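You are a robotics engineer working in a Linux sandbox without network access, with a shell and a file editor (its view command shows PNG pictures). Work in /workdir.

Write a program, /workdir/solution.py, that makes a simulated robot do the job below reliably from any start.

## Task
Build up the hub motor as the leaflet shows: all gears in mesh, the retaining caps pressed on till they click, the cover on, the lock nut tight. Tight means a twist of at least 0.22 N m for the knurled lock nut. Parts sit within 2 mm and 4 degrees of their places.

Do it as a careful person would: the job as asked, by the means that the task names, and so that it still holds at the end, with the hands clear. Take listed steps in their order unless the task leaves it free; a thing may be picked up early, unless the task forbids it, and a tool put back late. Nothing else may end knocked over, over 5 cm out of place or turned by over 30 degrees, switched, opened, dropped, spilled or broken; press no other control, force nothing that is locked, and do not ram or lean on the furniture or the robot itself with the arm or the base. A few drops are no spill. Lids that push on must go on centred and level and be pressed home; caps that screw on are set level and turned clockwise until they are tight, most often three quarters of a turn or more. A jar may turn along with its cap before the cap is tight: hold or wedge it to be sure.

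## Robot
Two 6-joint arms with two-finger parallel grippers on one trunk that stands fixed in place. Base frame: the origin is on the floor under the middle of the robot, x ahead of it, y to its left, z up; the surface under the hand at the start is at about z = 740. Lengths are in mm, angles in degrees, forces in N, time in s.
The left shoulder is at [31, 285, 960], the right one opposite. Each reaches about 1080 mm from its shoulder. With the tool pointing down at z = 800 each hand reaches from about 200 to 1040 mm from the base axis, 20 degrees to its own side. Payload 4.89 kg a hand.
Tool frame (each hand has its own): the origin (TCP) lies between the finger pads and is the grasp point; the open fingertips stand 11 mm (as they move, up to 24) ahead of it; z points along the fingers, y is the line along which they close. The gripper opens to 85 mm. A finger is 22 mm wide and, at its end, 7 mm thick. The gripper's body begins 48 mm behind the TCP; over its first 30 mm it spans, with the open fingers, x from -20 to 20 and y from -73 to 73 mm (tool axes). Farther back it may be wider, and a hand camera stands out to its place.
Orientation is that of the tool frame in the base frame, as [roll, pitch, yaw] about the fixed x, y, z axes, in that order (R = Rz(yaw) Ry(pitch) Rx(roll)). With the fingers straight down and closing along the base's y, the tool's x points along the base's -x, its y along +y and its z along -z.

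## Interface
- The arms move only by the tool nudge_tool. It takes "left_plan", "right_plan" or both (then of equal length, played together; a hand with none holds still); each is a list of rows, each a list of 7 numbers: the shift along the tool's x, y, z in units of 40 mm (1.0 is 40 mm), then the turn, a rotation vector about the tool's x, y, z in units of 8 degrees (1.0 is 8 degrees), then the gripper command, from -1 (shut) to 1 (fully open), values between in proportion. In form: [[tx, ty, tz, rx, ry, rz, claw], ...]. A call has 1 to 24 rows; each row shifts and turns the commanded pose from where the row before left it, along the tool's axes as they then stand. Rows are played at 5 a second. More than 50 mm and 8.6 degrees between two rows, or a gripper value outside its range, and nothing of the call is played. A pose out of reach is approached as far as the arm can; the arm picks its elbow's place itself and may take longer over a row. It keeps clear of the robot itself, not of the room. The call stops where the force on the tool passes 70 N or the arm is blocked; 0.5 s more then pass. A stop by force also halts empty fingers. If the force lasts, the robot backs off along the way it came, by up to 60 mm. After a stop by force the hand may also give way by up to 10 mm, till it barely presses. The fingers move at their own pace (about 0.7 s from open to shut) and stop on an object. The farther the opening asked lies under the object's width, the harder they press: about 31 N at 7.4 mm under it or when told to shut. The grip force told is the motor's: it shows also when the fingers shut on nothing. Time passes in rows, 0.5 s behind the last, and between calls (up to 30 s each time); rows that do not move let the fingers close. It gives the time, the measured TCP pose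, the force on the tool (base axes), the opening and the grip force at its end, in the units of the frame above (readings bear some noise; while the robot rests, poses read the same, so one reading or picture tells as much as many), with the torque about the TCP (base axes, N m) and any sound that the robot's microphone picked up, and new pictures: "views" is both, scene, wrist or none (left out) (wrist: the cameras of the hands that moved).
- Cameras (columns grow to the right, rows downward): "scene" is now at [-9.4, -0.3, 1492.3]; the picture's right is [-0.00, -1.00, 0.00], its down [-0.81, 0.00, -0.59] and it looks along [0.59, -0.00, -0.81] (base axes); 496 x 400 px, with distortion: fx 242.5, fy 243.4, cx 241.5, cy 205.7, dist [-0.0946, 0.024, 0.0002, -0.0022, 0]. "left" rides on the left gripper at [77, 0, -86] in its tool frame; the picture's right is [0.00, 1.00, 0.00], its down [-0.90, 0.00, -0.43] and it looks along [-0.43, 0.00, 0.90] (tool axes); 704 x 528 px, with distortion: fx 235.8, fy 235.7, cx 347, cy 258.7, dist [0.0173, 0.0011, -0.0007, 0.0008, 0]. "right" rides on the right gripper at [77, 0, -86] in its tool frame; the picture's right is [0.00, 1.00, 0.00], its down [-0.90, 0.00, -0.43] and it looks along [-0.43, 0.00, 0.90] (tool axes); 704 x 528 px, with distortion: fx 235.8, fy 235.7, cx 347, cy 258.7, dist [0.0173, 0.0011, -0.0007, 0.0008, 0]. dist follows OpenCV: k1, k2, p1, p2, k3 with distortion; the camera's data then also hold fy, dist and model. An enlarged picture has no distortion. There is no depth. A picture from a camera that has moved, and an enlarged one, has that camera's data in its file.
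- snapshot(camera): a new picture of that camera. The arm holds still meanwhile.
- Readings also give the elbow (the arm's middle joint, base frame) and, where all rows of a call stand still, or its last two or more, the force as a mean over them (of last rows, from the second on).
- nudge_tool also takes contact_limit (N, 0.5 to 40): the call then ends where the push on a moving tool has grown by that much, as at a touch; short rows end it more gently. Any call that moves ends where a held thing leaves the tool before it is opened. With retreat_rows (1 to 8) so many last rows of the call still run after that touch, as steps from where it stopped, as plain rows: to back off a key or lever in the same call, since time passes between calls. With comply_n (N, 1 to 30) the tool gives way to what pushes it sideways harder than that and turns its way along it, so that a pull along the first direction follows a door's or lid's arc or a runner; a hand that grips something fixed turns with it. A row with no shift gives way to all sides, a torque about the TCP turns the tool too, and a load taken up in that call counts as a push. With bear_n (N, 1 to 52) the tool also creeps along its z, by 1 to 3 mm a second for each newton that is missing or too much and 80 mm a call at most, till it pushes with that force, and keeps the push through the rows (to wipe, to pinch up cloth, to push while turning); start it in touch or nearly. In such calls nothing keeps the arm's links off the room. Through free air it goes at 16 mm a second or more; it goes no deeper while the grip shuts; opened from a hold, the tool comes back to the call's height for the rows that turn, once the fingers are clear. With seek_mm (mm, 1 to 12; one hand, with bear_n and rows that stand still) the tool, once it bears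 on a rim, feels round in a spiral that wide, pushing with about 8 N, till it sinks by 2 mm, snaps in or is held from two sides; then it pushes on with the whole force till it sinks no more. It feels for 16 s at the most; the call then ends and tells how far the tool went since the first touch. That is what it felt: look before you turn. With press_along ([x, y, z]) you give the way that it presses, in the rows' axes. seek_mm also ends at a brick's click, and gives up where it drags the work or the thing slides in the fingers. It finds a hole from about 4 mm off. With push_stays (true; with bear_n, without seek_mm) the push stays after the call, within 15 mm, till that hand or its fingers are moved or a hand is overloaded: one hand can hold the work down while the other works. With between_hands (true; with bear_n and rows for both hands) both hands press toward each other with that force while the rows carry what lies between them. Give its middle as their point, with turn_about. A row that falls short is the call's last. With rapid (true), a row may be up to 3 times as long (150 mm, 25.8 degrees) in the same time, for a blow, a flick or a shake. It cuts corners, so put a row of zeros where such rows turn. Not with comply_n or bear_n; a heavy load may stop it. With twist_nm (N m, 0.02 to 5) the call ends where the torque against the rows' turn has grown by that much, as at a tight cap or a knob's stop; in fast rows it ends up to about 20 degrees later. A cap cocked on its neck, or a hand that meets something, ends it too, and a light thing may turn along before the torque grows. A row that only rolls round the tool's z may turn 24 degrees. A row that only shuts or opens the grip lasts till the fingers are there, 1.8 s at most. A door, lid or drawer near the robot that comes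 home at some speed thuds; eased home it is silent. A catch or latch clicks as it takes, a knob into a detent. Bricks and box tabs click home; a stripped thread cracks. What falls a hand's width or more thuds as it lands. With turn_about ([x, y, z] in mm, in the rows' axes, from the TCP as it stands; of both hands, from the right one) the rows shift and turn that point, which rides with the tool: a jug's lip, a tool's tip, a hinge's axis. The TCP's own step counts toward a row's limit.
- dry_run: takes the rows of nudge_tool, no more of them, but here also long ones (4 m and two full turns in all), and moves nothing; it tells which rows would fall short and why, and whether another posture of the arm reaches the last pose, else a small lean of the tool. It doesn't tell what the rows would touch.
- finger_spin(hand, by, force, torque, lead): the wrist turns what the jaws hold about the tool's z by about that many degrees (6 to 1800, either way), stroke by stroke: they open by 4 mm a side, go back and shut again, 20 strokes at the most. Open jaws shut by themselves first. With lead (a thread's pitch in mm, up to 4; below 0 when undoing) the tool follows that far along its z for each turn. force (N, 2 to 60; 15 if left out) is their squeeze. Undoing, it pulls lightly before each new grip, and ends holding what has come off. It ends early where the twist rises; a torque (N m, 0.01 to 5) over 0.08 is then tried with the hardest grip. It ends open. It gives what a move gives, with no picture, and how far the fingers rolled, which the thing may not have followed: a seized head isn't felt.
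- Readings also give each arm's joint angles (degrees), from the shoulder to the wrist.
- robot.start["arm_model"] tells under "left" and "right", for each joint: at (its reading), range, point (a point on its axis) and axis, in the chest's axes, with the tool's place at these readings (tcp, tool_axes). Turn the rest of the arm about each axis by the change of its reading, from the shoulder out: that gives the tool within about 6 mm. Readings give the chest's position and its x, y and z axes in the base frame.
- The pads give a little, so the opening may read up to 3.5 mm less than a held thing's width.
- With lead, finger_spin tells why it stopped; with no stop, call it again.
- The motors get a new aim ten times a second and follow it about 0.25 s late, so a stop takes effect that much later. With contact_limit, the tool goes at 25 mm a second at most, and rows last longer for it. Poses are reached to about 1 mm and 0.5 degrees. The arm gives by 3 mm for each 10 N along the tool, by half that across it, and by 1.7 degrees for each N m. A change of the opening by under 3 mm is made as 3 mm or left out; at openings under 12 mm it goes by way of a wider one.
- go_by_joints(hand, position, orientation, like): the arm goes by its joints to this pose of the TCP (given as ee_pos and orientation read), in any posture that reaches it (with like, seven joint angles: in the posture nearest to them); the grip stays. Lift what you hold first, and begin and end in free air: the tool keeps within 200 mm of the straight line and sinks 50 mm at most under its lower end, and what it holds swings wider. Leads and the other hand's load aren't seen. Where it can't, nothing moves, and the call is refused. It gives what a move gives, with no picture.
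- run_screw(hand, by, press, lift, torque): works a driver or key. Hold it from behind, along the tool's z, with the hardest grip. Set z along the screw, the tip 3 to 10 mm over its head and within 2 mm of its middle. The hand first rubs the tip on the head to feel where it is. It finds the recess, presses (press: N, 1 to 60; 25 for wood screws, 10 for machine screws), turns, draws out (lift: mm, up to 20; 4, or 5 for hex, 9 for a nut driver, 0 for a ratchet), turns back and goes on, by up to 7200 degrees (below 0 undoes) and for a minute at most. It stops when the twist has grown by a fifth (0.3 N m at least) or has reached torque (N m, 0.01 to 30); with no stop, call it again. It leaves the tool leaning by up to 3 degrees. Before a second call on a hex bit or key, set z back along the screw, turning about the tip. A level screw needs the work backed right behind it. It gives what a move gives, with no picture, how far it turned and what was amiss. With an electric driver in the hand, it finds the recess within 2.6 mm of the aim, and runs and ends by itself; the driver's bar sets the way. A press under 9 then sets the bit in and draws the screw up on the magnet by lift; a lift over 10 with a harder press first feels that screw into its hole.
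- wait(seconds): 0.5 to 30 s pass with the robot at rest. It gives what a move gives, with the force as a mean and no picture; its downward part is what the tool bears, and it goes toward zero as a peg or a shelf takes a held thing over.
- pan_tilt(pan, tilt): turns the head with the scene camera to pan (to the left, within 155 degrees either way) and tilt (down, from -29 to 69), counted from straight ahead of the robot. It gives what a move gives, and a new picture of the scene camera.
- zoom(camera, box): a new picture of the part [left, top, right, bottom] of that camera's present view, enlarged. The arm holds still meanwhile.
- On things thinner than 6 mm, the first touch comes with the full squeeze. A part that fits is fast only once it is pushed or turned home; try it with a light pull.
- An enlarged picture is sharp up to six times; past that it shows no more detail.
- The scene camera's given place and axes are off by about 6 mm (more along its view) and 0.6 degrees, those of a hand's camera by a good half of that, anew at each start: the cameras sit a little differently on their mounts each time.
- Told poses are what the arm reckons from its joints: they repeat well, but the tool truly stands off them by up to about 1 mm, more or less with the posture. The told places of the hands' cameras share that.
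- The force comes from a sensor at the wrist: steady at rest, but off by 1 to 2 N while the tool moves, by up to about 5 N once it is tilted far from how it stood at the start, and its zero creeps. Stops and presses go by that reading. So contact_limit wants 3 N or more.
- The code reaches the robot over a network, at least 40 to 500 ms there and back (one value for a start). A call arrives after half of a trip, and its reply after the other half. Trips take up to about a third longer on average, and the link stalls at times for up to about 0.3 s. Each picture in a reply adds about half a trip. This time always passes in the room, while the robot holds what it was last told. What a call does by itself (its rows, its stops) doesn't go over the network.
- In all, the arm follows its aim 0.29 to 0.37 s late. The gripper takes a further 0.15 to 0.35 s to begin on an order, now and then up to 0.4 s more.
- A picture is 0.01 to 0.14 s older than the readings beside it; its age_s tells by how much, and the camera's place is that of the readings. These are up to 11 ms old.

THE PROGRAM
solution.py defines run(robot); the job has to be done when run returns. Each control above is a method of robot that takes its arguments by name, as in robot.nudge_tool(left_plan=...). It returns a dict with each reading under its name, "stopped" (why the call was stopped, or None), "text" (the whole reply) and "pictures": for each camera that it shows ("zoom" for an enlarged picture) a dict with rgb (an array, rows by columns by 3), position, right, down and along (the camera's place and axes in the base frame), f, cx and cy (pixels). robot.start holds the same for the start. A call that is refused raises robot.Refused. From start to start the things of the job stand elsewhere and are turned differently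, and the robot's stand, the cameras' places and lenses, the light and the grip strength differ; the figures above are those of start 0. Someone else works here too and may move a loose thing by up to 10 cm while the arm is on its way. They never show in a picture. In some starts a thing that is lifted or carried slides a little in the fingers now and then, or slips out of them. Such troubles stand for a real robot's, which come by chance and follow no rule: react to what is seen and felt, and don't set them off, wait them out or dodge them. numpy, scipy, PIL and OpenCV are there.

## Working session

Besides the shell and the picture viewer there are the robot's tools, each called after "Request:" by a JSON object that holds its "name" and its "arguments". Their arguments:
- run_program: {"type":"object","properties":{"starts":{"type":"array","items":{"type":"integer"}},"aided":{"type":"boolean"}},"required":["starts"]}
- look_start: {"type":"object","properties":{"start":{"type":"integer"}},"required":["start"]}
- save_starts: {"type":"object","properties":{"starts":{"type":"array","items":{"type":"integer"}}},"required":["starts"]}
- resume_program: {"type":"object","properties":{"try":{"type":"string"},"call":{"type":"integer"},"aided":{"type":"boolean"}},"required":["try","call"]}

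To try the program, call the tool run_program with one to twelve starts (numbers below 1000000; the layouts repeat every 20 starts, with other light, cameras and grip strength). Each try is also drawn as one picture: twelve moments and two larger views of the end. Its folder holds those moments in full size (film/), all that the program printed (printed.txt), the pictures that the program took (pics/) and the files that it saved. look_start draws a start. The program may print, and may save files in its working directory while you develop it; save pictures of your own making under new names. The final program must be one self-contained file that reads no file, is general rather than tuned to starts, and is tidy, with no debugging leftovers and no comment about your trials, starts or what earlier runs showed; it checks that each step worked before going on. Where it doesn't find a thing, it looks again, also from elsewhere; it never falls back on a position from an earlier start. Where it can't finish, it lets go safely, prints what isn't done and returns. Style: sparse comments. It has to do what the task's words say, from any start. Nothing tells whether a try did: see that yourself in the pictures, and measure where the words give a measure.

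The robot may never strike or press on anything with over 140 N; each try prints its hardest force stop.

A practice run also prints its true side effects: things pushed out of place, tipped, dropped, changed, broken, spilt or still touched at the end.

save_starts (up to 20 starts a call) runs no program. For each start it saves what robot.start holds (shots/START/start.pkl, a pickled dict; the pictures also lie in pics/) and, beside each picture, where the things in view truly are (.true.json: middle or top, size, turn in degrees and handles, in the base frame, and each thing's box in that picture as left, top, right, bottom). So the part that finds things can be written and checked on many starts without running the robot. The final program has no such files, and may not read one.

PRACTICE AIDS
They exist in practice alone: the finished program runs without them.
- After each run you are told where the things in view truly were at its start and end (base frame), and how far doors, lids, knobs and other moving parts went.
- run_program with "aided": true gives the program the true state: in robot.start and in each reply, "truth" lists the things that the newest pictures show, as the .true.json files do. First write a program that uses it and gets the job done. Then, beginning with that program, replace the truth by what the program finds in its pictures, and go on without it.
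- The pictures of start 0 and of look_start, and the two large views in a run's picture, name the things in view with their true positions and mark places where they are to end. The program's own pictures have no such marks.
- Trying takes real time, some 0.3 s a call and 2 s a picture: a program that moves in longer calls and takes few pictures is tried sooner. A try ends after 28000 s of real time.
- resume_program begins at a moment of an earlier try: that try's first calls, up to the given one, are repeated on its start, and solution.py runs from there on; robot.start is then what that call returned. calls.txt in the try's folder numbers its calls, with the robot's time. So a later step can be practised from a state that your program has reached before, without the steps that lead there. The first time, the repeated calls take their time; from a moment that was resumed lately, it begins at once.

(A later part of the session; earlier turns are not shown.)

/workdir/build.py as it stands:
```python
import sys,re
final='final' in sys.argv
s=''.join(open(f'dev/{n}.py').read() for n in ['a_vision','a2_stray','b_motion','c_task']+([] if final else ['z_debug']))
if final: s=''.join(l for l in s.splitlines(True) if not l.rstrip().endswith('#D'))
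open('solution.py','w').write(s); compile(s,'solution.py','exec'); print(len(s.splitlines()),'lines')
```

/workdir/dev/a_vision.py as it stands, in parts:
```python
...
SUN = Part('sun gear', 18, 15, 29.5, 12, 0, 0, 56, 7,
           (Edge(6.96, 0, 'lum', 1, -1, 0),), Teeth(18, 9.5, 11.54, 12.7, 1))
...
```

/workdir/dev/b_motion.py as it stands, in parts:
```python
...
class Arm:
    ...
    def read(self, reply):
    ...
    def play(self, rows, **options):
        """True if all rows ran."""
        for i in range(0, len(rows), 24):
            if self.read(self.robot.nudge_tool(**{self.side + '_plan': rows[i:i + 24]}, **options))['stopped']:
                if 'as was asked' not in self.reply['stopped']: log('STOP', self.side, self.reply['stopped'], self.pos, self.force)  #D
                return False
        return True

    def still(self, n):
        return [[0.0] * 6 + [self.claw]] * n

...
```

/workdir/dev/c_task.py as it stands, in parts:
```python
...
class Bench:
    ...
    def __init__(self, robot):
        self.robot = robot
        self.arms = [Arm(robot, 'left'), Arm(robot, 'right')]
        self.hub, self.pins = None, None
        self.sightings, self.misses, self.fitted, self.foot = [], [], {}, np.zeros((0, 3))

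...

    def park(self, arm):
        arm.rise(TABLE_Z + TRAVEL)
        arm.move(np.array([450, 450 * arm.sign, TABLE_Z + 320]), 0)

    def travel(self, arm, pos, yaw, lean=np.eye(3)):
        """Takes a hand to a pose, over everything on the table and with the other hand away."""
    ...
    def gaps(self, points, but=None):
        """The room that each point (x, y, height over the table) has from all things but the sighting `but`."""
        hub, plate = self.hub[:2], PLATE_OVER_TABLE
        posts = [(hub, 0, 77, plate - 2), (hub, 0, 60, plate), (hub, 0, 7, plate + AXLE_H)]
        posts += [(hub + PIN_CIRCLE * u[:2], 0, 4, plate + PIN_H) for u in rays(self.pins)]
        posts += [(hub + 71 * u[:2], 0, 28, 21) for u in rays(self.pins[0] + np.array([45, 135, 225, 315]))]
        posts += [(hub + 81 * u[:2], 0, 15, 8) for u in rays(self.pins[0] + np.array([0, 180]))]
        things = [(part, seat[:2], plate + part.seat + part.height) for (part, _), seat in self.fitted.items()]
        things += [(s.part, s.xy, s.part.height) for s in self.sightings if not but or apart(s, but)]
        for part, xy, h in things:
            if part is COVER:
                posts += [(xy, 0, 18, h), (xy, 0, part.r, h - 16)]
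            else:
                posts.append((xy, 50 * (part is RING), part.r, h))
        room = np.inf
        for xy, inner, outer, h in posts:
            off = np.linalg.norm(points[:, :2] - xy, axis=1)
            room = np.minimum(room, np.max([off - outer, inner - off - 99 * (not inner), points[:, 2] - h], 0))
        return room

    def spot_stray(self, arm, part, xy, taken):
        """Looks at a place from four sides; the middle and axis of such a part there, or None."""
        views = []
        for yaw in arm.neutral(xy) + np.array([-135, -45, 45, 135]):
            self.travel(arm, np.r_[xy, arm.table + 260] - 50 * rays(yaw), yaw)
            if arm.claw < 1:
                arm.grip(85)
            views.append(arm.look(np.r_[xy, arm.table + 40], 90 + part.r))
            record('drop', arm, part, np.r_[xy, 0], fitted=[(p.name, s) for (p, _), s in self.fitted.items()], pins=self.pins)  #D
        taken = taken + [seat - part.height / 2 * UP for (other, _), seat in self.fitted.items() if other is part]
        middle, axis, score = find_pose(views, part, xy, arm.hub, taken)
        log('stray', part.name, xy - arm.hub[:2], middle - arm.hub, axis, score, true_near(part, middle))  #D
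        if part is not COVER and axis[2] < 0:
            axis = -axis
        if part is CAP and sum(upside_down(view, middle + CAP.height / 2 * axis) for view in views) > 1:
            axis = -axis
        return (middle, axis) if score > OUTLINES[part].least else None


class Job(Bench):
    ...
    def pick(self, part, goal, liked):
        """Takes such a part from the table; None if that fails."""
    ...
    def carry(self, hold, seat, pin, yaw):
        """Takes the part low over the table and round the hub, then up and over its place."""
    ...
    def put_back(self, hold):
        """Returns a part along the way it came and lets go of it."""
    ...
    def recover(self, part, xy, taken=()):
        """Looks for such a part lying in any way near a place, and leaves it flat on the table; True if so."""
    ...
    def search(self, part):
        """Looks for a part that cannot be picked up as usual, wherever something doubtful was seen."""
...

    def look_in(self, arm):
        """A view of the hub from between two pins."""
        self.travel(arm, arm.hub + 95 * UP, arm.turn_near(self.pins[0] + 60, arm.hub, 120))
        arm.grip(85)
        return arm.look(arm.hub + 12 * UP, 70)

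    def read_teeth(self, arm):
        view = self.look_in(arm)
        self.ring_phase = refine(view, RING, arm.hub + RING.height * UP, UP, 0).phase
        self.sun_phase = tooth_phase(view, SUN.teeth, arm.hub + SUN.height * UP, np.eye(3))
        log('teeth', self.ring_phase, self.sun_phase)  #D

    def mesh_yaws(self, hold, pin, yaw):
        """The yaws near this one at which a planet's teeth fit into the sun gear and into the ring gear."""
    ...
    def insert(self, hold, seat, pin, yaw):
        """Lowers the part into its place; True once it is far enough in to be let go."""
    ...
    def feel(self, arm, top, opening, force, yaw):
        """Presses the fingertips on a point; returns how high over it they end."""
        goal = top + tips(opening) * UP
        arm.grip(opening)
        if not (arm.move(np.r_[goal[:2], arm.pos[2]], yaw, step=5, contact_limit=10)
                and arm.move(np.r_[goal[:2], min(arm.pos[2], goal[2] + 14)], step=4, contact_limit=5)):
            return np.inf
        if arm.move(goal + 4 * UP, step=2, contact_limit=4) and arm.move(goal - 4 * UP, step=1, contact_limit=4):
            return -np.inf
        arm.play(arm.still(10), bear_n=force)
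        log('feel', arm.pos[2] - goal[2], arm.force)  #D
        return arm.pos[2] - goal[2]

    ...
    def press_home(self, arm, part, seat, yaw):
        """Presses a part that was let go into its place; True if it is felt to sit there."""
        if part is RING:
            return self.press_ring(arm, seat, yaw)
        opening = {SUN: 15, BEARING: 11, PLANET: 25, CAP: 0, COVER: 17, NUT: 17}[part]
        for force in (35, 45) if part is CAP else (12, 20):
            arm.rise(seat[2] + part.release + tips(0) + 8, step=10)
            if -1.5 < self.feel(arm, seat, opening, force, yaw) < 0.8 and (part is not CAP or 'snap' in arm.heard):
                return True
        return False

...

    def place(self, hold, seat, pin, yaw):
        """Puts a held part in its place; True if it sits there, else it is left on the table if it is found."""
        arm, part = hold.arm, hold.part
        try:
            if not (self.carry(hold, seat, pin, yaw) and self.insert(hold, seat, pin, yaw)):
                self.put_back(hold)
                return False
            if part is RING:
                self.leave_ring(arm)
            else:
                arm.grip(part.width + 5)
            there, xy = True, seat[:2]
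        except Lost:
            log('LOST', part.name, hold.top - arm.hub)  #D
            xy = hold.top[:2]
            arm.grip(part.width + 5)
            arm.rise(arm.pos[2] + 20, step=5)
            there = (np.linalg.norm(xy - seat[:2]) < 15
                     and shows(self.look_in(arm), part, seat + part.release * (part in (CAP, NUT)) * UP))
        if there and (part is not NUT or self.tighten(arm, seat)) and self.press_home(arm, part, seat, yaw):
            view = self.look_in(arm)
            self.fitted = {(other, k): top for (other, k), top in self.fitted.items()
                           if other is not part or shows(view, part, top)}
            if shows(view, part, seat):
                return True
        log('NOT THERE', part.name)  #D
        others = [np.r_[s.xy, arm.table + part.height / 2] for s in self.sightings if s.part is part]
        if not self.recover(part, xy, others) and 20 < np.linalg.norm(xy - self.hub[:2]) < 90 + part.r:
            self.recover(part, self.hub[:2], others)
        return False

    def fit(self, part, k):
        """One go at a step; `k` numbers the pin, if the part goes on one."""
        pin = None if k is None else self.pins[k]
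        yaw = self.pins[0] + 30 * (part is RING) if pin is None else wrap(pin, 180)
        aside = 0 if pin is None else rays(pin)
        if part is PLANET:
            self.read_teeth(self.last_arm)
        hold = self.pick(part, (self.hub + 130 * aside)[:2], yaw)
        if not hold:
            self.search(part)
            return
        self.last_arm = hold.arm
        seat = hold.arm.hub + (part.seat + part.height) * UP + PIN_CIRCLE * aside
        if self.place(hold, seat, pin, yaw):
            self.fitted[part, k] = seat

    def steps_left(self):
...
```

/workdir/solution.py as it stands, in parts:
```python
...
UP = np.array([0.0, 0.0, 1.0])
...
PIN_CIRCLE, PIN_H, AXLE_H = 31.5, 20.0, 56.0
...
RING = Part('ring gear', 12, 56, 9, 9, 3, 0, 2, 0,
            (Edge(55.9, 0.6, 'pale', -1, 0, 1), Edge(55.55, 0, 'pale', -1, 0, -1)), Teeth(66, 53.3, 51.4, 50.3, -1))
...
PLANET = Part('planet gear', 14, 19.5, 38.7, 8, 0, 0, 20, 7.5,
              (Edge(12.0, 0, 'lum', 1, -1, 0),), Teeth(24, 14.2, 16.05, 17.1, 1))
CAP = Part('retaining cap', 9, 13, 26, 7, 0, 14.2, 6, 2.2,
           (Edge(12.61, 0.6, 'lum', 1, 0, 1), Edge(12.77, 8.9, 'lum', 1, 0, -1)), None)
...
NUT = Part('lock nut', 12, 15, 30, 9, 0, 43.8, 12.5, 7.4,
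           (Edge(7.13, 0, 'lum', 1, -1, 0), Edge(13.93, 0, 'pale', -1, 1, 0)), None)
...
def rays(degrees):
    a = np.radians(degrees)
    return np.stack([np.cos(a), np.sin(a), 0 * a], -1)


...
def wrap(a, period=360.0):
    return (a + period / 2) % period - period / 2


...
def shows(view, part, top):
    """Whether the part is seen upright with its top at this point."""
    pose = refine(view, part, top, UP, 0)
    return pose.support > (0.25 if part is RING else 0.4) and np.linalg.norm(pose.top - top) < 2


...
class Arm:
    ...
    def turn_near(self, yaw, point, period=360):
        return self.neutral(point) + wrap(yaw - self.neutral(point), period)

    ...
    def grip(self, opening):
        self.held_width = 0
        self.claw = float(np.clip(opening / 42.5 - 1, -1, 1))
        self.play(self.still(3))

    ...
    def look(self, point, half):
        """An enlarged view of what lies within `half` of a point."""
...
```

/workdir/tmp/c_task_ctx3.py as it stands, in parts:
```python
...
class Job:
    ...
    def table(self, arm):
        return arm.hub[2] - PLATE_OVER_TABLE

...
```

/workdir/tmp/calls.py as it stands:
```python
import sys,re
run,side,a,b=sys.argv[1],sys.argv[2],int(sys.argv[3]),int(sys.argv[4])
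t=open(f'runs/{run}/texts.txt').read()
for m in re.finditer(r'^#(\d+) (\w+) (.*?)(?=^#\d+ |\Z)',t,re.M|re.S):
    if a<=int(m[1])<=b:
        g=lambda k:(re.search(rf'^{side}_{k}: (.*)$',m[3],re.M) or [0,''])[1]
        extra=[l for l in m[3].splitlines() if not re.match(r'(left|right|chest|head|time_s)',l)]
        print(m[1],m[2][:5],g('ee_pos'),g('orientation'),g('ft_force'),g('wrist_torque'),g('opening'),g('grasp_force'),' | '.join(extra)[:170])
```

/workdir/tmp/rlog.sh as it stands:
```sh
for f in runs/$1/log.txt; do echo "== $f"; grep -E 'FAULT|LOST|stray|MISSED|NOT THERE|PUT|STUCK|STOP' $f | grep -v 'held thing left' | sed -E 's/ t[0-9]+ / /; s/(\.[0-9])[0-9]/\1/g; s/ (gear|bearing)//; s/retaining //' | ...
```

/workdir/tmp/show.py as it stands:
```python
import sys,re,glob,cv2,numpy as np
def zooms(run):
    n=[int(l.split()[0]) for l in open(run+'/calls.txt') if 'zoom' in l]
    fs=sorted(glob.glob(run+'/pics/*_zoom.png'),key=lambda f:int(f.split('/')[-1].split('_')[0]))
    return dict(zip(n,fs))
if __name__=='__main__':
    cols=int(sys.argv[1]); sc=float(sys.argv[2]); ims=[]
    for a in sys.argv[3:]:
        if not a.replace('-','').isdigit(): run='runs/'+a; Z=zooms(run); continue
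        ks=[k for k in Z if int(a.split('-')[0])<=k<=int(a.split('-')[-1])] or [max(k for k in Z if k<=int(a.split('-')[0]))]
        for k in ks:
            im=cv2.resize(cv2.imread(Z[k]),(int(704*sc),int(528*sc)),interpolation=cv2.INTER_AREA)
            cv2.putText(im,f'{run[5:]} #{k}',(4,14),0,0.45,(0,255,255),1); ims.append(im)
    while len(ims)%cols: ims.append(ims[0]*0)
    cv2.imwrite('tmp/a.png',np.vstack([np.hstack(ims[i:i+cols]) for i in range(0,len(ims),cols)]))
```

View /workdir/tmp/a.png

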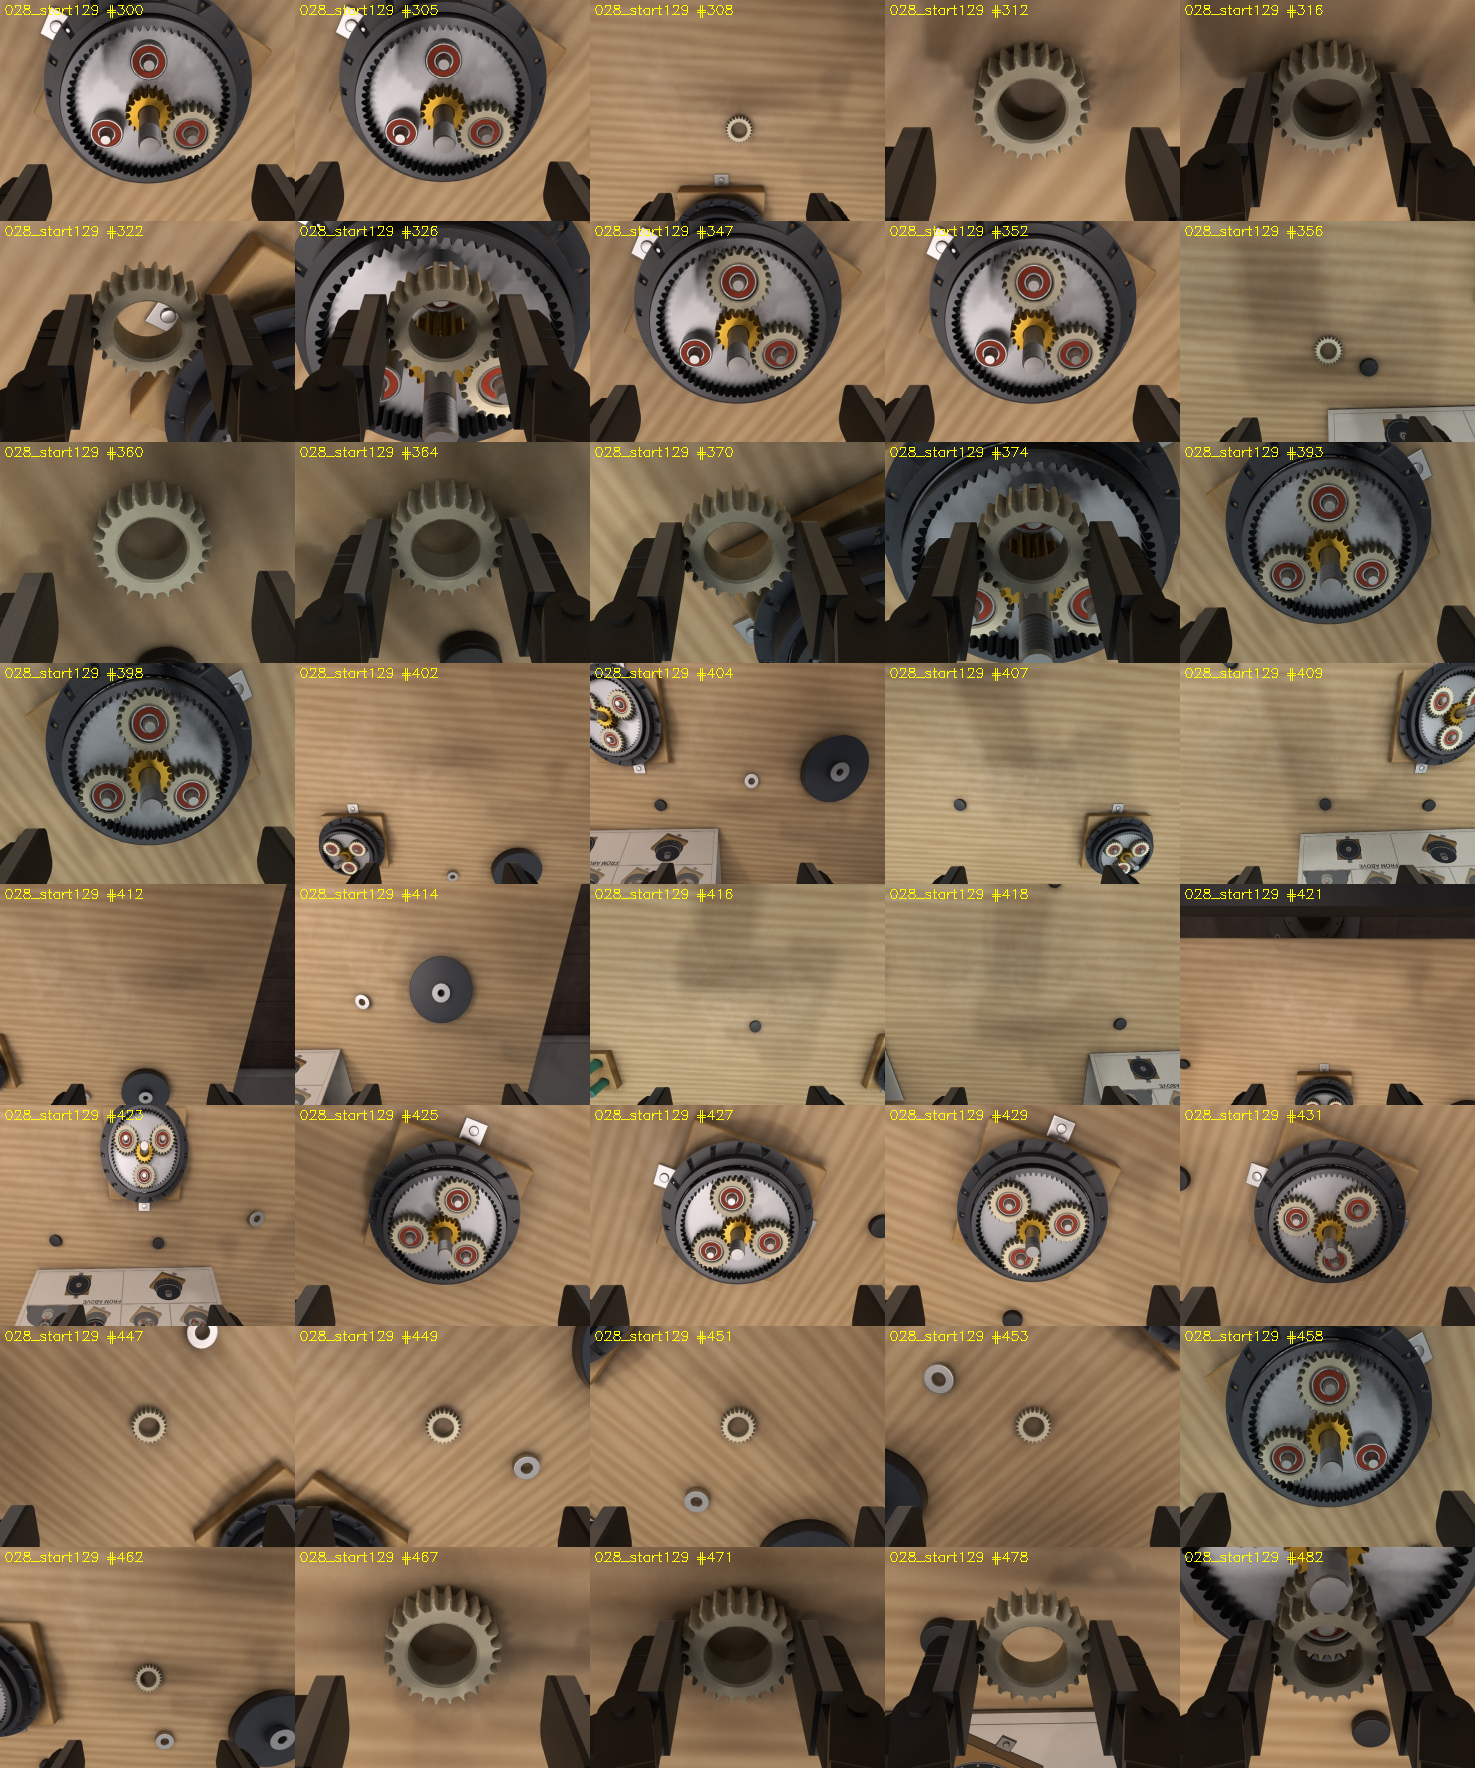

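```bash
cd /workdir; python3 - <<'E'
import glob,re,numpy as np,collections
D=[]
for f in sorted(glob.glob('runs/0[12]*/log.txt')):
    h=re.findall(r'cal (left|right) \[.*?\] \[(.*?)\]',open(f).read())
    d={s:np.array(v.split(),float) for s,v in h}
    if len(d)==2: D.append(d['left']-d['right'])
D=np.array(D); print(len(D),'xy',np.percentile(np.linalg.norm(D[:,:2],axis=1),[50,90,100]),'z',np.percentile(abs(D[:,2]),[50,90,100]))
S=collections.defaultdict(list)
for f in sorted(glob.glob('runs/027*/log.txt')):
    for n,v,s in re.findall(r'inspect (.*?) \[(.*?)\] (.*)',open(f).read()):
        S[n].append((float(s),round(float(np.linalg.norm(np.array(v.split(),float))),1)))
for n in S: print(n,len(S[n]),sorted(S[n])[:8],'max off',max(o for _,o in S[n]))
E
python3 tmp/show.py 5 0.42 028_start122 230-400; grep -n -i 'stop' runs/028_start122/calls.txt runs/028_start122/printed.txt | head
```

```text
82 xy [0.8119725  1.61260927 2.24269927] z [0.2 0.7 2.4]
ring gear 10 [(0.37, 0.4), (0.48, 0.6), (0.53, 0.5), (0.55, 0.6), (0.59, 0.3), (0.6, 0.2), (0.61, 0.4), (0.62, 0.2)] max off 0.7
sun gear 10 [(0.44, 0.9), (0.48, 0.5), (0.53, 0.4), (0.55, 0.1), (0.55, 0.5), (0.56, 0.6), (0.57, 0.2), (0.57, 0.2)] max off 0.9
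ball bearing 60 [(0.63, 0.4), (0.63, 0.7), (0.63, 0.7), (0.65, 0.6), (0.66, 0.5), (0.66, 0.7), (0.67, 0.6), (0.69, 0.8)] max off 0.9
planet gear 61 [(0.21, 1.1), (0.69, 0.3), (0.71, 0.2), (0.72, 0.2), (0.72, 0.4), (0.73, 0.5), (0.73, 0.5), (0.74, 0.2)] max off 1.4
retaining cap 60 [(0.58, 0.3), (0.58, 0.6), (0.6, 0.5), (0.65, 0.1), (0.65, 0.3), (0.66, 0.1), (0.66, 0.2), (0.66, 0.2)] max off 1.1
side cover 10 [(0.6, 0.4), (0.6, 0.7), (0.63, 0.6), (0.65, 0.3), (0.65, 0.6), (0.69, 0.5), (0.7, 0.7), (0.74, 0.9)] max off 0.9
lock nut 10 [(0.5, 0.1), (0.53, 0.4), (0.71, 0.2), (0.75, 0.3), (0.75, 0.3), (0.8, 0.3), (0.82, 0.2), (0.82, 0.4)] max off 0.4
```

```bash
cd /workdir; python3 - <<'E'
def sub(path, a, b):
    s=open(path).read(); assert s.count(a)==1,(path,a,s.count(a)); open(path,'w').write(s.replace(a,b))
c='dev/c_task.py'
sub(c,"self.sightings, self.misses, self.fitted, self.foot = [], [], {}, np.zeros((0, 3))","self.sightings, self.misses, self.fitted, self.foot = [], [], set(), np.zeros((0, 3))")
sub(c,"""    def park(self, arm):
""","""    def seat(self, hub, part, k):
        \"\"\"Where a part's top belongs; `k` numbers its pin, if it goes on one.\"\"\"
        return hub + (part.seat + part.height) * UP + (0 if k is None else PIN_CIRCLE * rays(self.pins[k]))

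    def park(self, arm):
""")
sub(c,"""        things = [(part, seat[:2], plate + part.seat + part.height) for (part, _), seat in self.fitted.items()]
""","""        things = [(part, self.seat(self.hub, part, k)[:2], plate + part.seat + part.height) for part, k in self.fitted]
""")
sub(c,"fitted=[(p.name, s) for (p, _), s in self.fitted.items()]","fitted=[(p.name, self.seat(arm.hub, p, k)) for p, k in self.fitted]")
sub(c,"""        taken = taken + [seat - part.height / 2 * UP for (other, _), seat in self.fitted.items() if other is part]
""","""        taken = taken + [self.seat(arm.hub, *step) - part.height / 2 * UP for step in self.fitted if step[0] is part]
""")
sub(c,'''    def look_in(self, arm):
        """A view of the hub from between two pins."""
        self.travel(arm, arm.hub + 95 * UP, arm.turn_near(self.pins[0] + 60, arm.hub, 120))
        arm.grip(85)
        return arm.look(arm.hub + 12 * UP, 70)
''','''    def look_in(self, arm, turn=0):
        """A view of the hub from between two pins."""
        yaw = arm.turn_near(self.pins[0] + 60, arm.hub, 120)
        self.travel(arm, arm.hub + 95 * UP, arm.turn_near(yaw + turn, arm.hub))
        arm.grip(85)
        return arm.look(arm.hub + 12 * UP, 70)

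    def not_seen(self, arm, steps, raised=0):
        """Those steps whose part is not seen in its place, or so much over it, from any side."""
        for turn in (0, 105, -105):
            if steps:
                view = self.look_in(arm, turn)
                steps = {step for step in steps if not shows(view, step[0], self.seat(arm.hub, *step) + raised * UP)}
        return steps
''')
sub(c,'''    def place(self, hold, seat, pin, yaw):
        """Puts a held part in its place; True if it sits there, else it is left on the table if it is found."""
        arm, part = hold.arm, hold.part
        try:
            if not (self.carry(hold, seat, pin, yaw) and self.insert(hold, seat, pin, yaw)):
                self.put_back(hold)
                return False
''','''    def place(self, hold, k, yaw):
        """Puts a held part in its place and checks it; one that does not sit there goes back to the table."""
        arm, part = hold.arm, hold.part
        seat, pin = self.seat(arm.hub, part, k), None if k is None else self.pins[k]
        try:
            if not (self.carry(hold, seat, pin, yaw) and self.insert(hold, seat, pin, yaw)):
                self.put_back(hold)
                return
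''')
sub(c,'''            there = (np.linalg.norm(xy - seat[:2]) < 15
                     and shows(self.look_in(arm), part, seat + part.release * (part in (CAP, NUT)) * UP))
''','''            there = (np.linalg.norm(xy - seat[:2]) < 15
                     and not self.not_seen(arm, {(part, k)}, part.release * (part in (CAP, NUT))))
''')
sub(c,'''            view = self.look_in(arm)
            self.fitted = {(other, k): top for (other, k), top in self.fitted.items()
                           if other is not part or shows(view, part, top)}
            if shows(view, part, seat):
                return True
''','''            self.fitted.add((part, k))
            self.fitted -= self.not_seen(arm, {step for step in self.fitted if step[0] is part})
            if (part, k) in self.fitted:
                return
''')
sub(c,'''            self.recover(part, self.hub[:2], others)
        return False
''','''            self.recover(part, self.hub[:2], others)
''')
sub(c,'''        """One go at a step; `k` numbers the pin, if the part goes on one."""
        pin = None if k is None else self.pins[k]
        yaw = self.pins[0] + 30 * (part is RING) if pin is None else wrap(pin, 180)
        aside = 0 if pin is None else rays(pin)
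        if part is PLANET:
            self.read_teeth(self.last_arm)
        hold = self.pick(part, (self.hub + 130 * aside)[:2], yaw)
        if not hold:
            self.search(part)
            return
        self.last_arm = hold.arm
        seat = hold.arm.hub + (part.seat + part.height) * UP + PIN_CIRCLE * aside
        if self.place(hold, seat, pin, yaw):
            self.fitted[part, k] = seat
''','''        """One go at a step."""
        yaw = self.pins[0] + 30 * (part is RING) if k is None else wrap(self.pins[k], 180)
        aside = 0 if k is None else 130 * rays(self.pins[k])
        if part is PLANET:
            self.read_teeth(self.last_arm)
        hold = self.pick(part, (self.hub + aside)[:2], yaw)
        if hold:
            self.last_arm = hold.arm
            self.place(hold, k, yaw)
        else:
            self.search(part)
''')
E
python3 build.py final; python3 tmp/lint.py; awk 'length>120{print FILENAME": "FNR": "length}' solution.py; python3 build.py; grep -n 'fitted' dev/x_*.py; grep -B6 -A6 STOP runs/020_start108/log.txt | cut -c1-200; for f in runs/0[12]*/log.txt; do python3 - "$f" <<'E'
import sys,re,numpy as np
h=re.findall(r'cal (left|right) \[.*?\] \[(.*?)\]',open(sys.argv[1]).read()); d={s:np.array(v.split(),float) for s,v in h}
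if len(d)==2 and abs(d['left'][2]-d['right'][2])>0.9: print(sys.argv[1],d)
E
done
```

```text
1189 lines
never read ['run', '_']
undefined []
attrs w/o store []
1300 lines
dev/x_drops.py:56:            record('drop', arm, part, np.r_[xy, 0], true_one=t, at=at, fitted=[(p.name, a) for p, a in job.fitted], pins=job.pins)
dev/x_faults.py:10:    rng, k = STATE['rng'], len(job.fitted)
#271 t432 carry 27 0.00
#276 t437 hold planet gear 38.40 [0.01 -0.02 -0.00] sup 1.14 0.20
#280 t441 hold planet gear 38.40 [0.01 -0.04 -0.00] sup 0.97 -0.17
#285 t449 over [0.39 -0.45 16.17] [-0.30 0.30 -0.30]
#286 t451 CAUGHT planet gear 0 3.77 [-0.50 0.20 -0.50]
#287 t453 down [0.19 -0.05 7.87] [-0.40 0.40 0.00] True
#295 t464 STOP left stopped in row 6 (left hand): the force on the tool passed its limit at 70 N (the readings are from after the stop); the commanded pose is now the measured one [588.80 49.00 840.10
#295 t464 feel 0.17 [-0.60 0.20 -0.20]
#300 t471 inspect planet gear [0.43 0.54 0.00] 0.77
#305 t476 teeth 0.02 2.25
#309 t484 survey right [717.36 -66.54 931.60] [('pla', [644.0, -157.0], 0.97), ('pla', [717.0, -67.0], 0.95)]
#313 t491 hover planet gear -60.10 [-0.60 -0.03 0.00] 0.84
#317 t496 grasp planet gear 38.40 [-1.35 0.57 14.74] sup 0.83 bias [0.19 0.00 -0.28]
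runs/016_start60/log.txt {'left': array([5.5569e+02, 2.2000e-01, 8.0130e+02]), 'right': array([5.555e+02, 1.600e-01, 8.023e+02])}
runs/020_start105/log.txt {'left': array([656.56, -49.49, 801.1 ]), 'right': array([656.17, -49.61, 803.5 ])}
runs/027_start114/log.txt {'left': array([556.52,   0.86, 801.4 ]), 'right': array([554.71,   1.2 , 802.4 ])}
```

Request:
{"name": "run_program", "arguments": {"starts": [122,129,125]}}

```text
start 122: the program ran to its end; ended at 1620 s after 695 calls; force stops 0; side effects: none; picture: runs/029_start122/film.png
truly, at the start (base frame, mm): ring gear middle [454.0, 121.0, 746.0], turned 80.0 degrees; sun gear middle [709.0, 40.0, 749.0], turned 143.0 degrees; ball bearing middle [502.0, -344.0, 746.0], turned 32.0 degrees; planet gear middle [373.0, -150.0, 747.0], turned -4.0 degrees; ball bearing middle [681.0, -38.0, 746.0], turned -68.0 degrees; planet gear middle [473.0, -277.0, 747.0], turned 89.0 degrees; ball bearing middle [496.0, -141.0, 746.0], turned -16.0 degrees; planet gear middle [590.0, -158.0, 747.0], turned 26.0 degrees; side cover middle [746.0, 299.0, 760.0], turned -143.0 degrees; retaining cap middle [653.0, -237.0, 744.0], turned 48.0 degrees; retaining cap middle [650.0, -136.0, 744.0], turned -108.0 degrees; retaining cap middle [697.0, -298.0, 744.0], turned -142.0 degrees; knurled lock nut middle [358.0, 244.0, 746.0], turned 20.0 degrees; leaflet middle [880.0, -58.0, 873.0], turned -89.0 degrees
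truly, at the end (base frame, mm): ring gear middle [556.0, 0.0, 808.0], turned 98.0 degrees; sun gear middle [556.0, 0.0, 811.0], turned 141.0 degrees; planet gear middle [540.0, 27.0, 809.0], turned -7.0 degrees; ball bearing middle [588.0, 0.0, 808.0], turned -65.0 degrees; planet gear middle [541.0, -27.0, 809.0], turned 83.0 degrees; ball bearing middle [540.0, 27.0, 808.0], turned -14.0 degrees; planet gear middle [588.0, 1.0, 809.0], turned 22.0 degrees; side cover middle [556.0, 0.0, 825.0], turned -143.0 degrees; retaining cap middle [540.0, 27.0, 821.0], turned 43.0 degrees; retaining cap middle [587.0, 0.0, 821.0], turned -107.0 degrees; retaining cap middle [540.0, -27.0, 821.0], turned -138.0 degrees; knurled lock nut middle [556.0, 0.0, 852.0], turned 4.0 degrees; battery cell middle [541.0, -720.0, 781.0], turned -90.0 degrees; battery cell middle [591.0, -720.0, 781.0], turned -90.0 degrees; battery cell middle [541.0, -770.0, 781.0], turned -90.0 degrees; battery cell middle [591.0, -770.0, 781.0], turned -90.0 degrees
The hub motor is built up.

start 129: the program ran to its end; ended at 1535 s after 671 calls; force stops 0; side effects: none; picture: runs/029_start129/film.png
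truly, at the start (base frame, mm): ring gear middle [486.0, 271.0, 746.0], turned -142.0 degrees; sun gear middle [622.0, 228.0, 749.0], turned 35.0 degrees; ball bearing middle [376.0, -17.0, 746.0], turned 78.0 degrees; planet gear middle [684.0, -207.0, 747.0], turned -147.0 degrees; ball bearing middle [622.0, -208.0, 746.0], turned -139.0 degrees; planet gear middle [389.0, 79.0, 747.0], turned 135.0 degrees; ball bearing middle [442.0, 143.0, 746.0], turned 90.0 degrees; planet gear middle [705.0, 24.0, 747.0], turned 147.0 degrees; side cover middle [640.0, 454.0, 760.0], turned -26.0 degrees; retaining cap middle [716.0, 82.0, 744.0], turned -71.0 degrees; retaining cap middle [464.0, -304.0, 744.0], turned 98.0 degrees; retaining cap middle [710.0, -149.0, 744.0], turned -165.0 degrees; knurled lock nut middle [661.0, 287.0, 746.0], turned 179.0 degrees
truly, at the end (base frame, mm): ring gear middle [556.0, 50.0, 808.0], turned -142.0 degrees; sun gear middle [556.0, 50.0, 811.0], turned 40.0 degrees; ball bearing middle [587.0, 50.0, 808.0], turned 81.0 degrees; planet gear middle [540.0, 23.0, 809.0], turned -143.0 degrees; ball bearing middle [540.0, 77.0, 808.0], turned -160.0 degrees; planet gear middle [540.0, 77.0, 809.0], turned 142.0 degrees; ball bearing middle [540.0, 23.0, 808.0], turned -130.0 degrees; planet gear middle [587.0, 50.0, 809.0], turned 112.0 degrees; side cover middle [557.0, 50.0, 825.0], turned -26.0 degrees; retaining cap middle [588.0, 50.0, 821.0], turned -73.0 degrees; retaining cap middle [540.0, 77.0, 821.0], turned -163.0 degrees; knurled lock nut middle [556.0, 50.0, 852.0], turned 160.0 degrees; battery cell middle [541.0, -670.0, 781.0], turned -90.0 degrees; battery cell middle [591.0, -670.0, 781.0], turned -90.0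 degrees; battery cell middle [541.0, -720.0, 781.0], turned -90.0 degrees; battery cell middle [591.0, -720.0, 781.0], turned -90.0 degrees
The hub motor is built up.

start 125: the program ran to its end; ended at 1533 s after 727 calls; force stops 0; side effects: none; picture: runs/029_start125/film.png
truly, at the start (base frame, mm): ring gear middle [517.0, 60.0, 746.0], turned 151.0 degrees; sun gear middle [617.0, 190.0, 749.0], turned 60.0 degrees; ball bearing middle [757.0, -190.0, 746.0], turned 103.0 degrees; planet gear middle [680.0, -302.0, 747.0], turned -66.0 degrees; ball bearing middle [587.0, -234.0, 746.0], turned -169.0 degrees; planet gear middle [800.0, -18.0, 747.0], turned 157.0 degrees; ball bearing middle [656.0, -157.0, 746.0], turned 37.0 degrees; planet gear middle [755.0, -387.0, 747.0], turned 26.0 degrees; side cover middle [761.0, 179.0, 760.0], turned -178.0 degrees; retaining cap middle [784.0, -333.0, 744.0], turned 0.0 degrees; retaining cap middle [498.0, -343.0, 744.0], turned 119.0 degrees; retaining cap middle [555.0, -305.0, 744.0], turned -120.0 degrees; knurled lock nut middle [551.0, 217.0, 746.0], turned -129.0 degrees
truly, at the end (base frame, mm): ring gear middle [656.0, -50.0, 808.0], turned 169.0 degrees; sun gear middle [656.0, -50.0, 811.0], turned 59.0 degrees; ball bearing middle [640.0, -77.0, 808.0], turned 105.0 degrees; planet gear middle [640.0, -23.0, 809.0], turned -68.0 degrees; ball bearing middle [687.0, -50.0, 808.0], turned -170.0 degrees; planet gear middle [687.0, -50.0, 809.0], turned 158.0 degrees; ball bearing middle [640.0, -23.0, 808.0], turned -112.0 degrees; planet gear middle [640.0, -77.0, 809.0], turned 23.0 degrees; side cover middle [656.0, -50.0, 825.0], turned -178.0 degrees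; retaining cap middle [688.0, -50.0, 821.0], turned 0.0 degrees; retaining cap middle [640.0, -77.0, 821.0], turned 122.0 degrees; retaining cap middle [640.0, -23.0, 821.0], turned -118.0 degrees; knurled lock nut middle [656.0, -50.0, 852.0], turned -161.0 degrees
The hub motor is built up.
```

```bash
cd /workdir; python3 tmp/calls.py 020_start108 left 286 297; python3 tmp/calls.py 020_start105 right 43 49;  python3 tmp/calls.py 020_start105 left 17 23; grep -E ' cal | feel ' runs/020_start105/log.txt | cut -c1-150
```

```text
286 nudge [589.0, 50.0, 841.8] [179.8, 0.0, -179.7] [-0.5, 0.2, -0.5] [-0.03, -0.09, -0.01] 38.4 25.0 stopped in row 6 (left hand): the force on the tool changed by as much as was asked; the commanded pose now lies on the row's line, as far along as the tool got
287 nudge [589.0, 50.1, 838.4] [179.8, 0.0, -179.7] [-0.4, 0.4, 0.0] [-0.05, -0.04, -0.01] 38.4 24.8 
288 nudge [589.0, 50.1, 838.5] [179.8, 0.0, -179.7] [-0.4, 0.4, 0.0] [-0.07, -0.06, -0.01] 43.2 0.0 
289 nudge [589.0, 49.6, 855.7] [179.8, 0.0, -179.7] [-0.4, 0.2, -0.5] [-0.04, -0.07, 0.0] 43.2 0.1 
290 nudge [588.8, 49.5, 855.9] [179.8, 0.0, -179.7] [-0.3, 0.2, -0.5] [-0.05, -0.05, -0.01] 25.2 0.0 
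291 nudge [588.7, 50.4, 855.8] [179.8, 0.0, 179.8] [-0.3, 0.4, -0.4] [-0.06, -0.06, 0.01] 25.2 0.1 
292 nudge [588.7, 50.5, 853.8] [179.8, 0.0, 179.8] [-0.1, 0.3, -0.1] [-0.03, -0.03, 0.01] 25.2 0.0 
293 nudge [588.9, 50.4, 843.8] [179.8, 0.0, 179.8] [-0.3, 0.4, 0.3] [-0.04, -0.04, 0.01] 25.2 0.1 
294 nudge [588.8, 50.6, 840.1] [179.8, 0.0, 179.8] [-0.4, 0.6, 0.4] [-0.08, -0.05, 0.0] 25.6 0.0 stopped in row 7 (left hand): the force on the tool changed by as much as was asked; the commanded pose now lies on the row's line, as far along as the tool got
295 nudge [588.8, 49.0, 840.1] [-179.9, 0.1, 179.8] [-0.6, 0.2, -0.2] [-0.02, -0.08, 0.02] 22.8 0.0 stops so far: 1, the hardest at 70 N | stopped in row 6 (left hand): the force on the tool passed its limit at 70 N (the readings are from after the stop); the commanded 
296 nudge [588.7, 49.4, 930.2] [-179.9, 0.1, 179.8] [-0.2, 0.7, -0.5] [-0.09, -0.04, 0.01] 25.2 0.1 stops so far: 1, the hardest at 70 N
297 nudge [557.8, 49.8, 930.1] [-179.9, 0.2, 119.7] [-0.4, 0.4, -0.3] [-0.03, -0.04, 0.02] 25.2 0.0 stops so far: 1, the hardest at 70 N
43 zoom       2.75 times; it has an f, cx and cy of its own
44 nudge [657.4, -48.6, 896.2] [-180.0, 0.5, -159.2] [-0.5, -0.4, 0.4] [0.05, -0.07, -0.01] 0.0 30.5 
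45 nudge [656.1, -49.7, 891.3] [179.7, 0.0, -159.2] [-0.5, 0.1, 0.4] [0.0, -0.06, 0.01] 0.0 30.3 
46 nudge [656.7, -49.4, 883.3] [179.7, 0.0, -159.2] [-0.8, -0.1, 1.0] [0.01, -0.1, 0.0] 0.0 30.2 stopped in row 12 (right hand): the force on the tool changed by as much as was asked; the commanded pose now lies on the row's line, as far along as the tool got
47 nudge [656.1, -49.7, 933.3] [179.7, 0.0, -159.2] [-0.6, 0.0, -0.1] [0.01, -0.09, -0.02] 0.0 30.3 
48 nudge [656.1, -49.7, 933.2] [179.7, 0.0, -159.2] [-0.7, 0.2, -0.2] [-0.01, -0.1, -0.02] 85.2 0.2 
49 nudge [527.3, -249.5, 1061.8] [179.8, -0.1, -180.0] [-0.5, 0.1, -0.1] [0.0, -0.07, 0.0] 85.2 0.0 
17 zoom       2.77 times; it has an f, cx and cy of its own
18 nudge [651.1, -42.6, 897.6] [-180.0, -0.2, 152.1] [0.3, -1.0, -0.4] [0.15, 0.04, 0.0] 0.0 33.6 
19 nudge [655.9, -49.2, 891.1] [-180.0, -0.3, 152.2] [-0.3, -0.7, 0.1] [0.1, -0.04, 0.0] 0.0 33.1 
20 nudge [656.1, -49.5, 880.9] [-180.0, -0.2, 152.1] [0.6, -0.5, 0.5] [0.08, 0.08, 0.01] 0.0 33.7 stopped in row 16 (left hand): the force on the tool changed by as much as was asked; the commanded pose now lies on the row's line, as far along as the tool got
21 nudge [655.7, -49.3, 930.9] [-180.0, -0.2, 152.1] [-0.2, -0.3, -0.5] [0.05, -0.03, -0.02] 0.0 32.6 
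22 nudge [655.7, -49.3, 930.8] [-180.0, -0.2, 152.2] [-0.3, -0.9, -0.9] [0.12, -0.04, -0.02] 85.2 0.1 
23 nudge [527.1, 150.3, 1059.1] [179.8, -0.3, 179.9] [0.4, -1.3, -0.7] [0.18, 0.04, -0.01] 85.2 0.0 
#22 t37 cal left [1.55 1.67 -3.47 0.08 -0.46 -0.15] [656.56 -49.49 801.10] 0.08 True
#48 t83 cal right [1.68 -1.48 3.62 0.07 -0.19 -0.22] [656.17 -49.61 803.50] 0.06 True
#86 t145 feel 0.10 [-2.00 0.30 8.60]
#93 t159 feel 0.20 [-1.80 1.10 11.20]
#100 t173 feel 0.20 [-1.90 0.80 10.00]
#137 t231 feel 0.10 [-2.40 0.00 10.40]
#183 t301 feel -0.02 [-4.40 -1.50 12.60]
#222 t358 feel 0.08 [-4.10 -1.40 13.00]
#261 t421 feel -0.12 [-4.20 -1.00 13.30]
#304 t477 feel -0.13 [-3.70 -1.30 12.70]
#352 t545 feel -0.13 [-3.60 -1.40 12.70]
#397 t610 feel -0.03 [-3.80 -1.60 13.10]
#434 t661 feel -0.60 [-9.60 -4.50 34.90]
#472 t716 feel -0.50 [-9.40 -4.80 36.20]
#508 t770 feel -0.60 [-8.80 -3.80 34.60]
#545 t827 feel 0.39 [-2.70 0.40 12.20]
#596 t1062 feel 0.29 [-2.10 -0.20 11.70]
```

```bash
cd /workdir; python3 - <<'E'
def seq(run):
    L=[l.split() for l in open(f'runs/{run}/calls.txt')]
    t=[0]+[float(l[1]) for l in L]
    return [(int(l[0]),l[3],round(t[i+1]-t[i],1)) for i,l in enumerate(L)]
for run in ('020_start108','028_start122'):
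    s=seq(run); print(run)
    zs=[i for i,x in enumerate(s) if x[1]=='zoom']
    for a,b in zip(zs,zs[1:]):
        if b-a>12: print(s[a][0],s[b][0],[x[2] for x in s[max(a+1,b-12):b]])
E
bash tmp/rlog.sh '029_*' 12; grep inspect runs/029_*/log.txt | awk '$NF<0.5' | cut -c1-130
```

```text
020_start108
72 103 [2.7, 0.9, 1.2, 4.5, 0.9, 1.5, 2.3, 2.7, 1.3, 3.1, 1.4, 2.1]
123 140 [1.7, 1.1, 1.6, 0.9, 0.9, 1.7, 2.3, 2.7, 1.3, 2.3, 1.5, 2.1]
162 177 [1.7, 1.1, 1.7, 0.9, 0.8, 1.9, 2.3, 2.7, 1.3, 2.2, 1.6, 2.3]
201 217 [1.6, 1.1, 1.7, 0.9, 0.9, 1.7, 2.1, 2.7, 1.2, 3.7, 1.6, 2.3]
237 253 [1.7, 1.1, 1.7, 0.9, 0.8, 1.8, 2.0, 2.7, 1.3, 0.9, 1.5, 2.2]
280 300 [1.5, 1.1, 1.7, 0.9, 0.9, 1.7, 2.0, 1.8, 1.3, 2.3, 1.5, 2.0]
330 347 [1.7, 1.1, 1.6, 0.9, 0.9, 1.7, 2.2, 2.7, 1.3, 3.7, 1.5, 2.1]
373 392 [1.6, 1.0, 1.7, 0.9, 0.9, 1.7, 1.9, 3.5, 1.3, 0.9, 1.5, 2.3]
414 431 [1.7, 1.1, 1.9, 0.9, 0.9, 1.3, 1.9, 2.7, 1.3, 2.3, 1.5, 2.2]
454 471 [1.7, 1.1, 1.9, 0.9, 0.9, 1.3, 1.5, 2.7, 1.3, 3.7, 1.5, 2.0]
491 506 [1.5, 1.1, 1.9, 0.9, 1.0, 1.3, 1.5, 2.7, 1.3, 0.9, 1.5, 2.3]
527 543 [2.3, 1.3, 1.7, 0.9, 0.9, 0.8, 2.3, 2.7, 1.1, 2.2, 1.5, 2.3]
563 788 [2.6, 1.3, 1.7, 2.1, 0.8, 1.9, 2.3, 2.7, 1.0, 2.5, 1.5, 2.3]
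028_start122
75 107 [3.0, 1.1, 1.6, 4.7, 1.2, 1.8, 2.6, 3.0, 1.5, 3.4, 1.7, 2.5]
128 144 [1.8, 1.5, 2.0, 1.1, 1.2, 1.9, 2.5, 3.0, 1.5, 2.6, 1.7, 2.3]
166 181 [1.9, 1.4, 2.1, 1.1, 1.2, 1.9, 2.4, 3.0, 1.5, 2.6, 1.7, 2.3]
204 220 [1.8, 1.3, 2.2, 1.2, 1.1, 2.1, 2.5, 2.9, 1.6, 3.9, 1.7, 2.6]
240 256 [2.4, 1.3, 2.0, 1.1, 1.1, 2.2, 2.4, 2.9, 1.6, 1.1, 1.7, 2.6]
283 301 [1.8, 1.3, 2.0, 1.1, 1.1, 2.0, 2.3, 3.0, 1.5, 2.6, 1.7, 2.6]
328 345 [1.8, 1.3, 1.9, 1.2, 1.1, 2.0, 2.3, 2.9, 1.6, 3.9, 1.8, 2.6]
370 389 [2.0, 1.3, 1.9, 1.2, 1.1, 2.0, 2.4, 2.0, 1.5, 1.2, 1.7, 2.3]
410 425 [1.9, 1.3, 2.4, 1.1, 1.2, 1.5, 2.4, 2.9, 1.5, 2.6, 1.7, 2.6]
449 464 [1.9, 1.4, 2.1, 1.2, 1.1, 1.6, 2.1, 3.0, 1.5, 3.9, 1.8, 2.3]
485 501 [1.9, 1.3, 2.2, 1.1, 1.2, 1.5, 2.3, 2.9, 1.6, 1.1, 1.7, 2.4]
524 539 [2.0, 1.3, 1.9, 1.2, 1.1, 1.4, 2.2, 2.9, 1.4, 2.5, 1.7, 2.2]
560 646 [2.3, 1.5, 2.2, 2.9, 1.2, 2.1, 2.5, 3.0, 1.3, 2.6, 1.7, 2.3]
== runs/029_start122/log.txt
#81 stray ring [-104.5 120.2] [-131.3 45.5 -55.4] [-0.0 0.0 1.0] 0.8 None
== runs/029_start125/log.txt
#511 stray cap [-59.5 -109.3] [-65.5 -124.9 -59.1] [0.1 -0.0 0.9] 0.8 None
#620 stray lock nut [-48.0 127.1] [-65.9 153.0 -57.4] [0.0 0.1 0.9] 0.8 None
== runs/029_start129/log.txt
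```

```bash
cd /workdir; python3 - <<'E'
def sub(path, a, b):
    s=open(path).read(); assert s.count(a)==1,(path,a,s.count(a)); open(path,'w').write(s.replace(a,b))
c='dev/c_task.py'
sub(c,'''        """Presses the fingertips on a point; returns how high over it they end."""''','''        """Sets the fingertips on a point and presses with this force; returns how high over it they end."""''')
sub(c,"""        arm.play(arm.still(10), bear_n=force)
        log('feel', arm.pos[2] - goal[2], arm.force)  #D
""","""        if force:
            arm.play(arm.still(10), bear_n=force)
        log('feel', force, arm.pos[2] - goal[2], arm.force)  #D
""")
sub(c,"""        for force in (35, 45) if part is CAP else (12, 20):
""","""        forces = {SUN: (0, 12, 20), PLANET: (0, 12, 20), CAP: (35, 45)}.get(part, (12, 20))
        for force in forces:
""")
E
python3 build.py
```

```text
1302 lines
```

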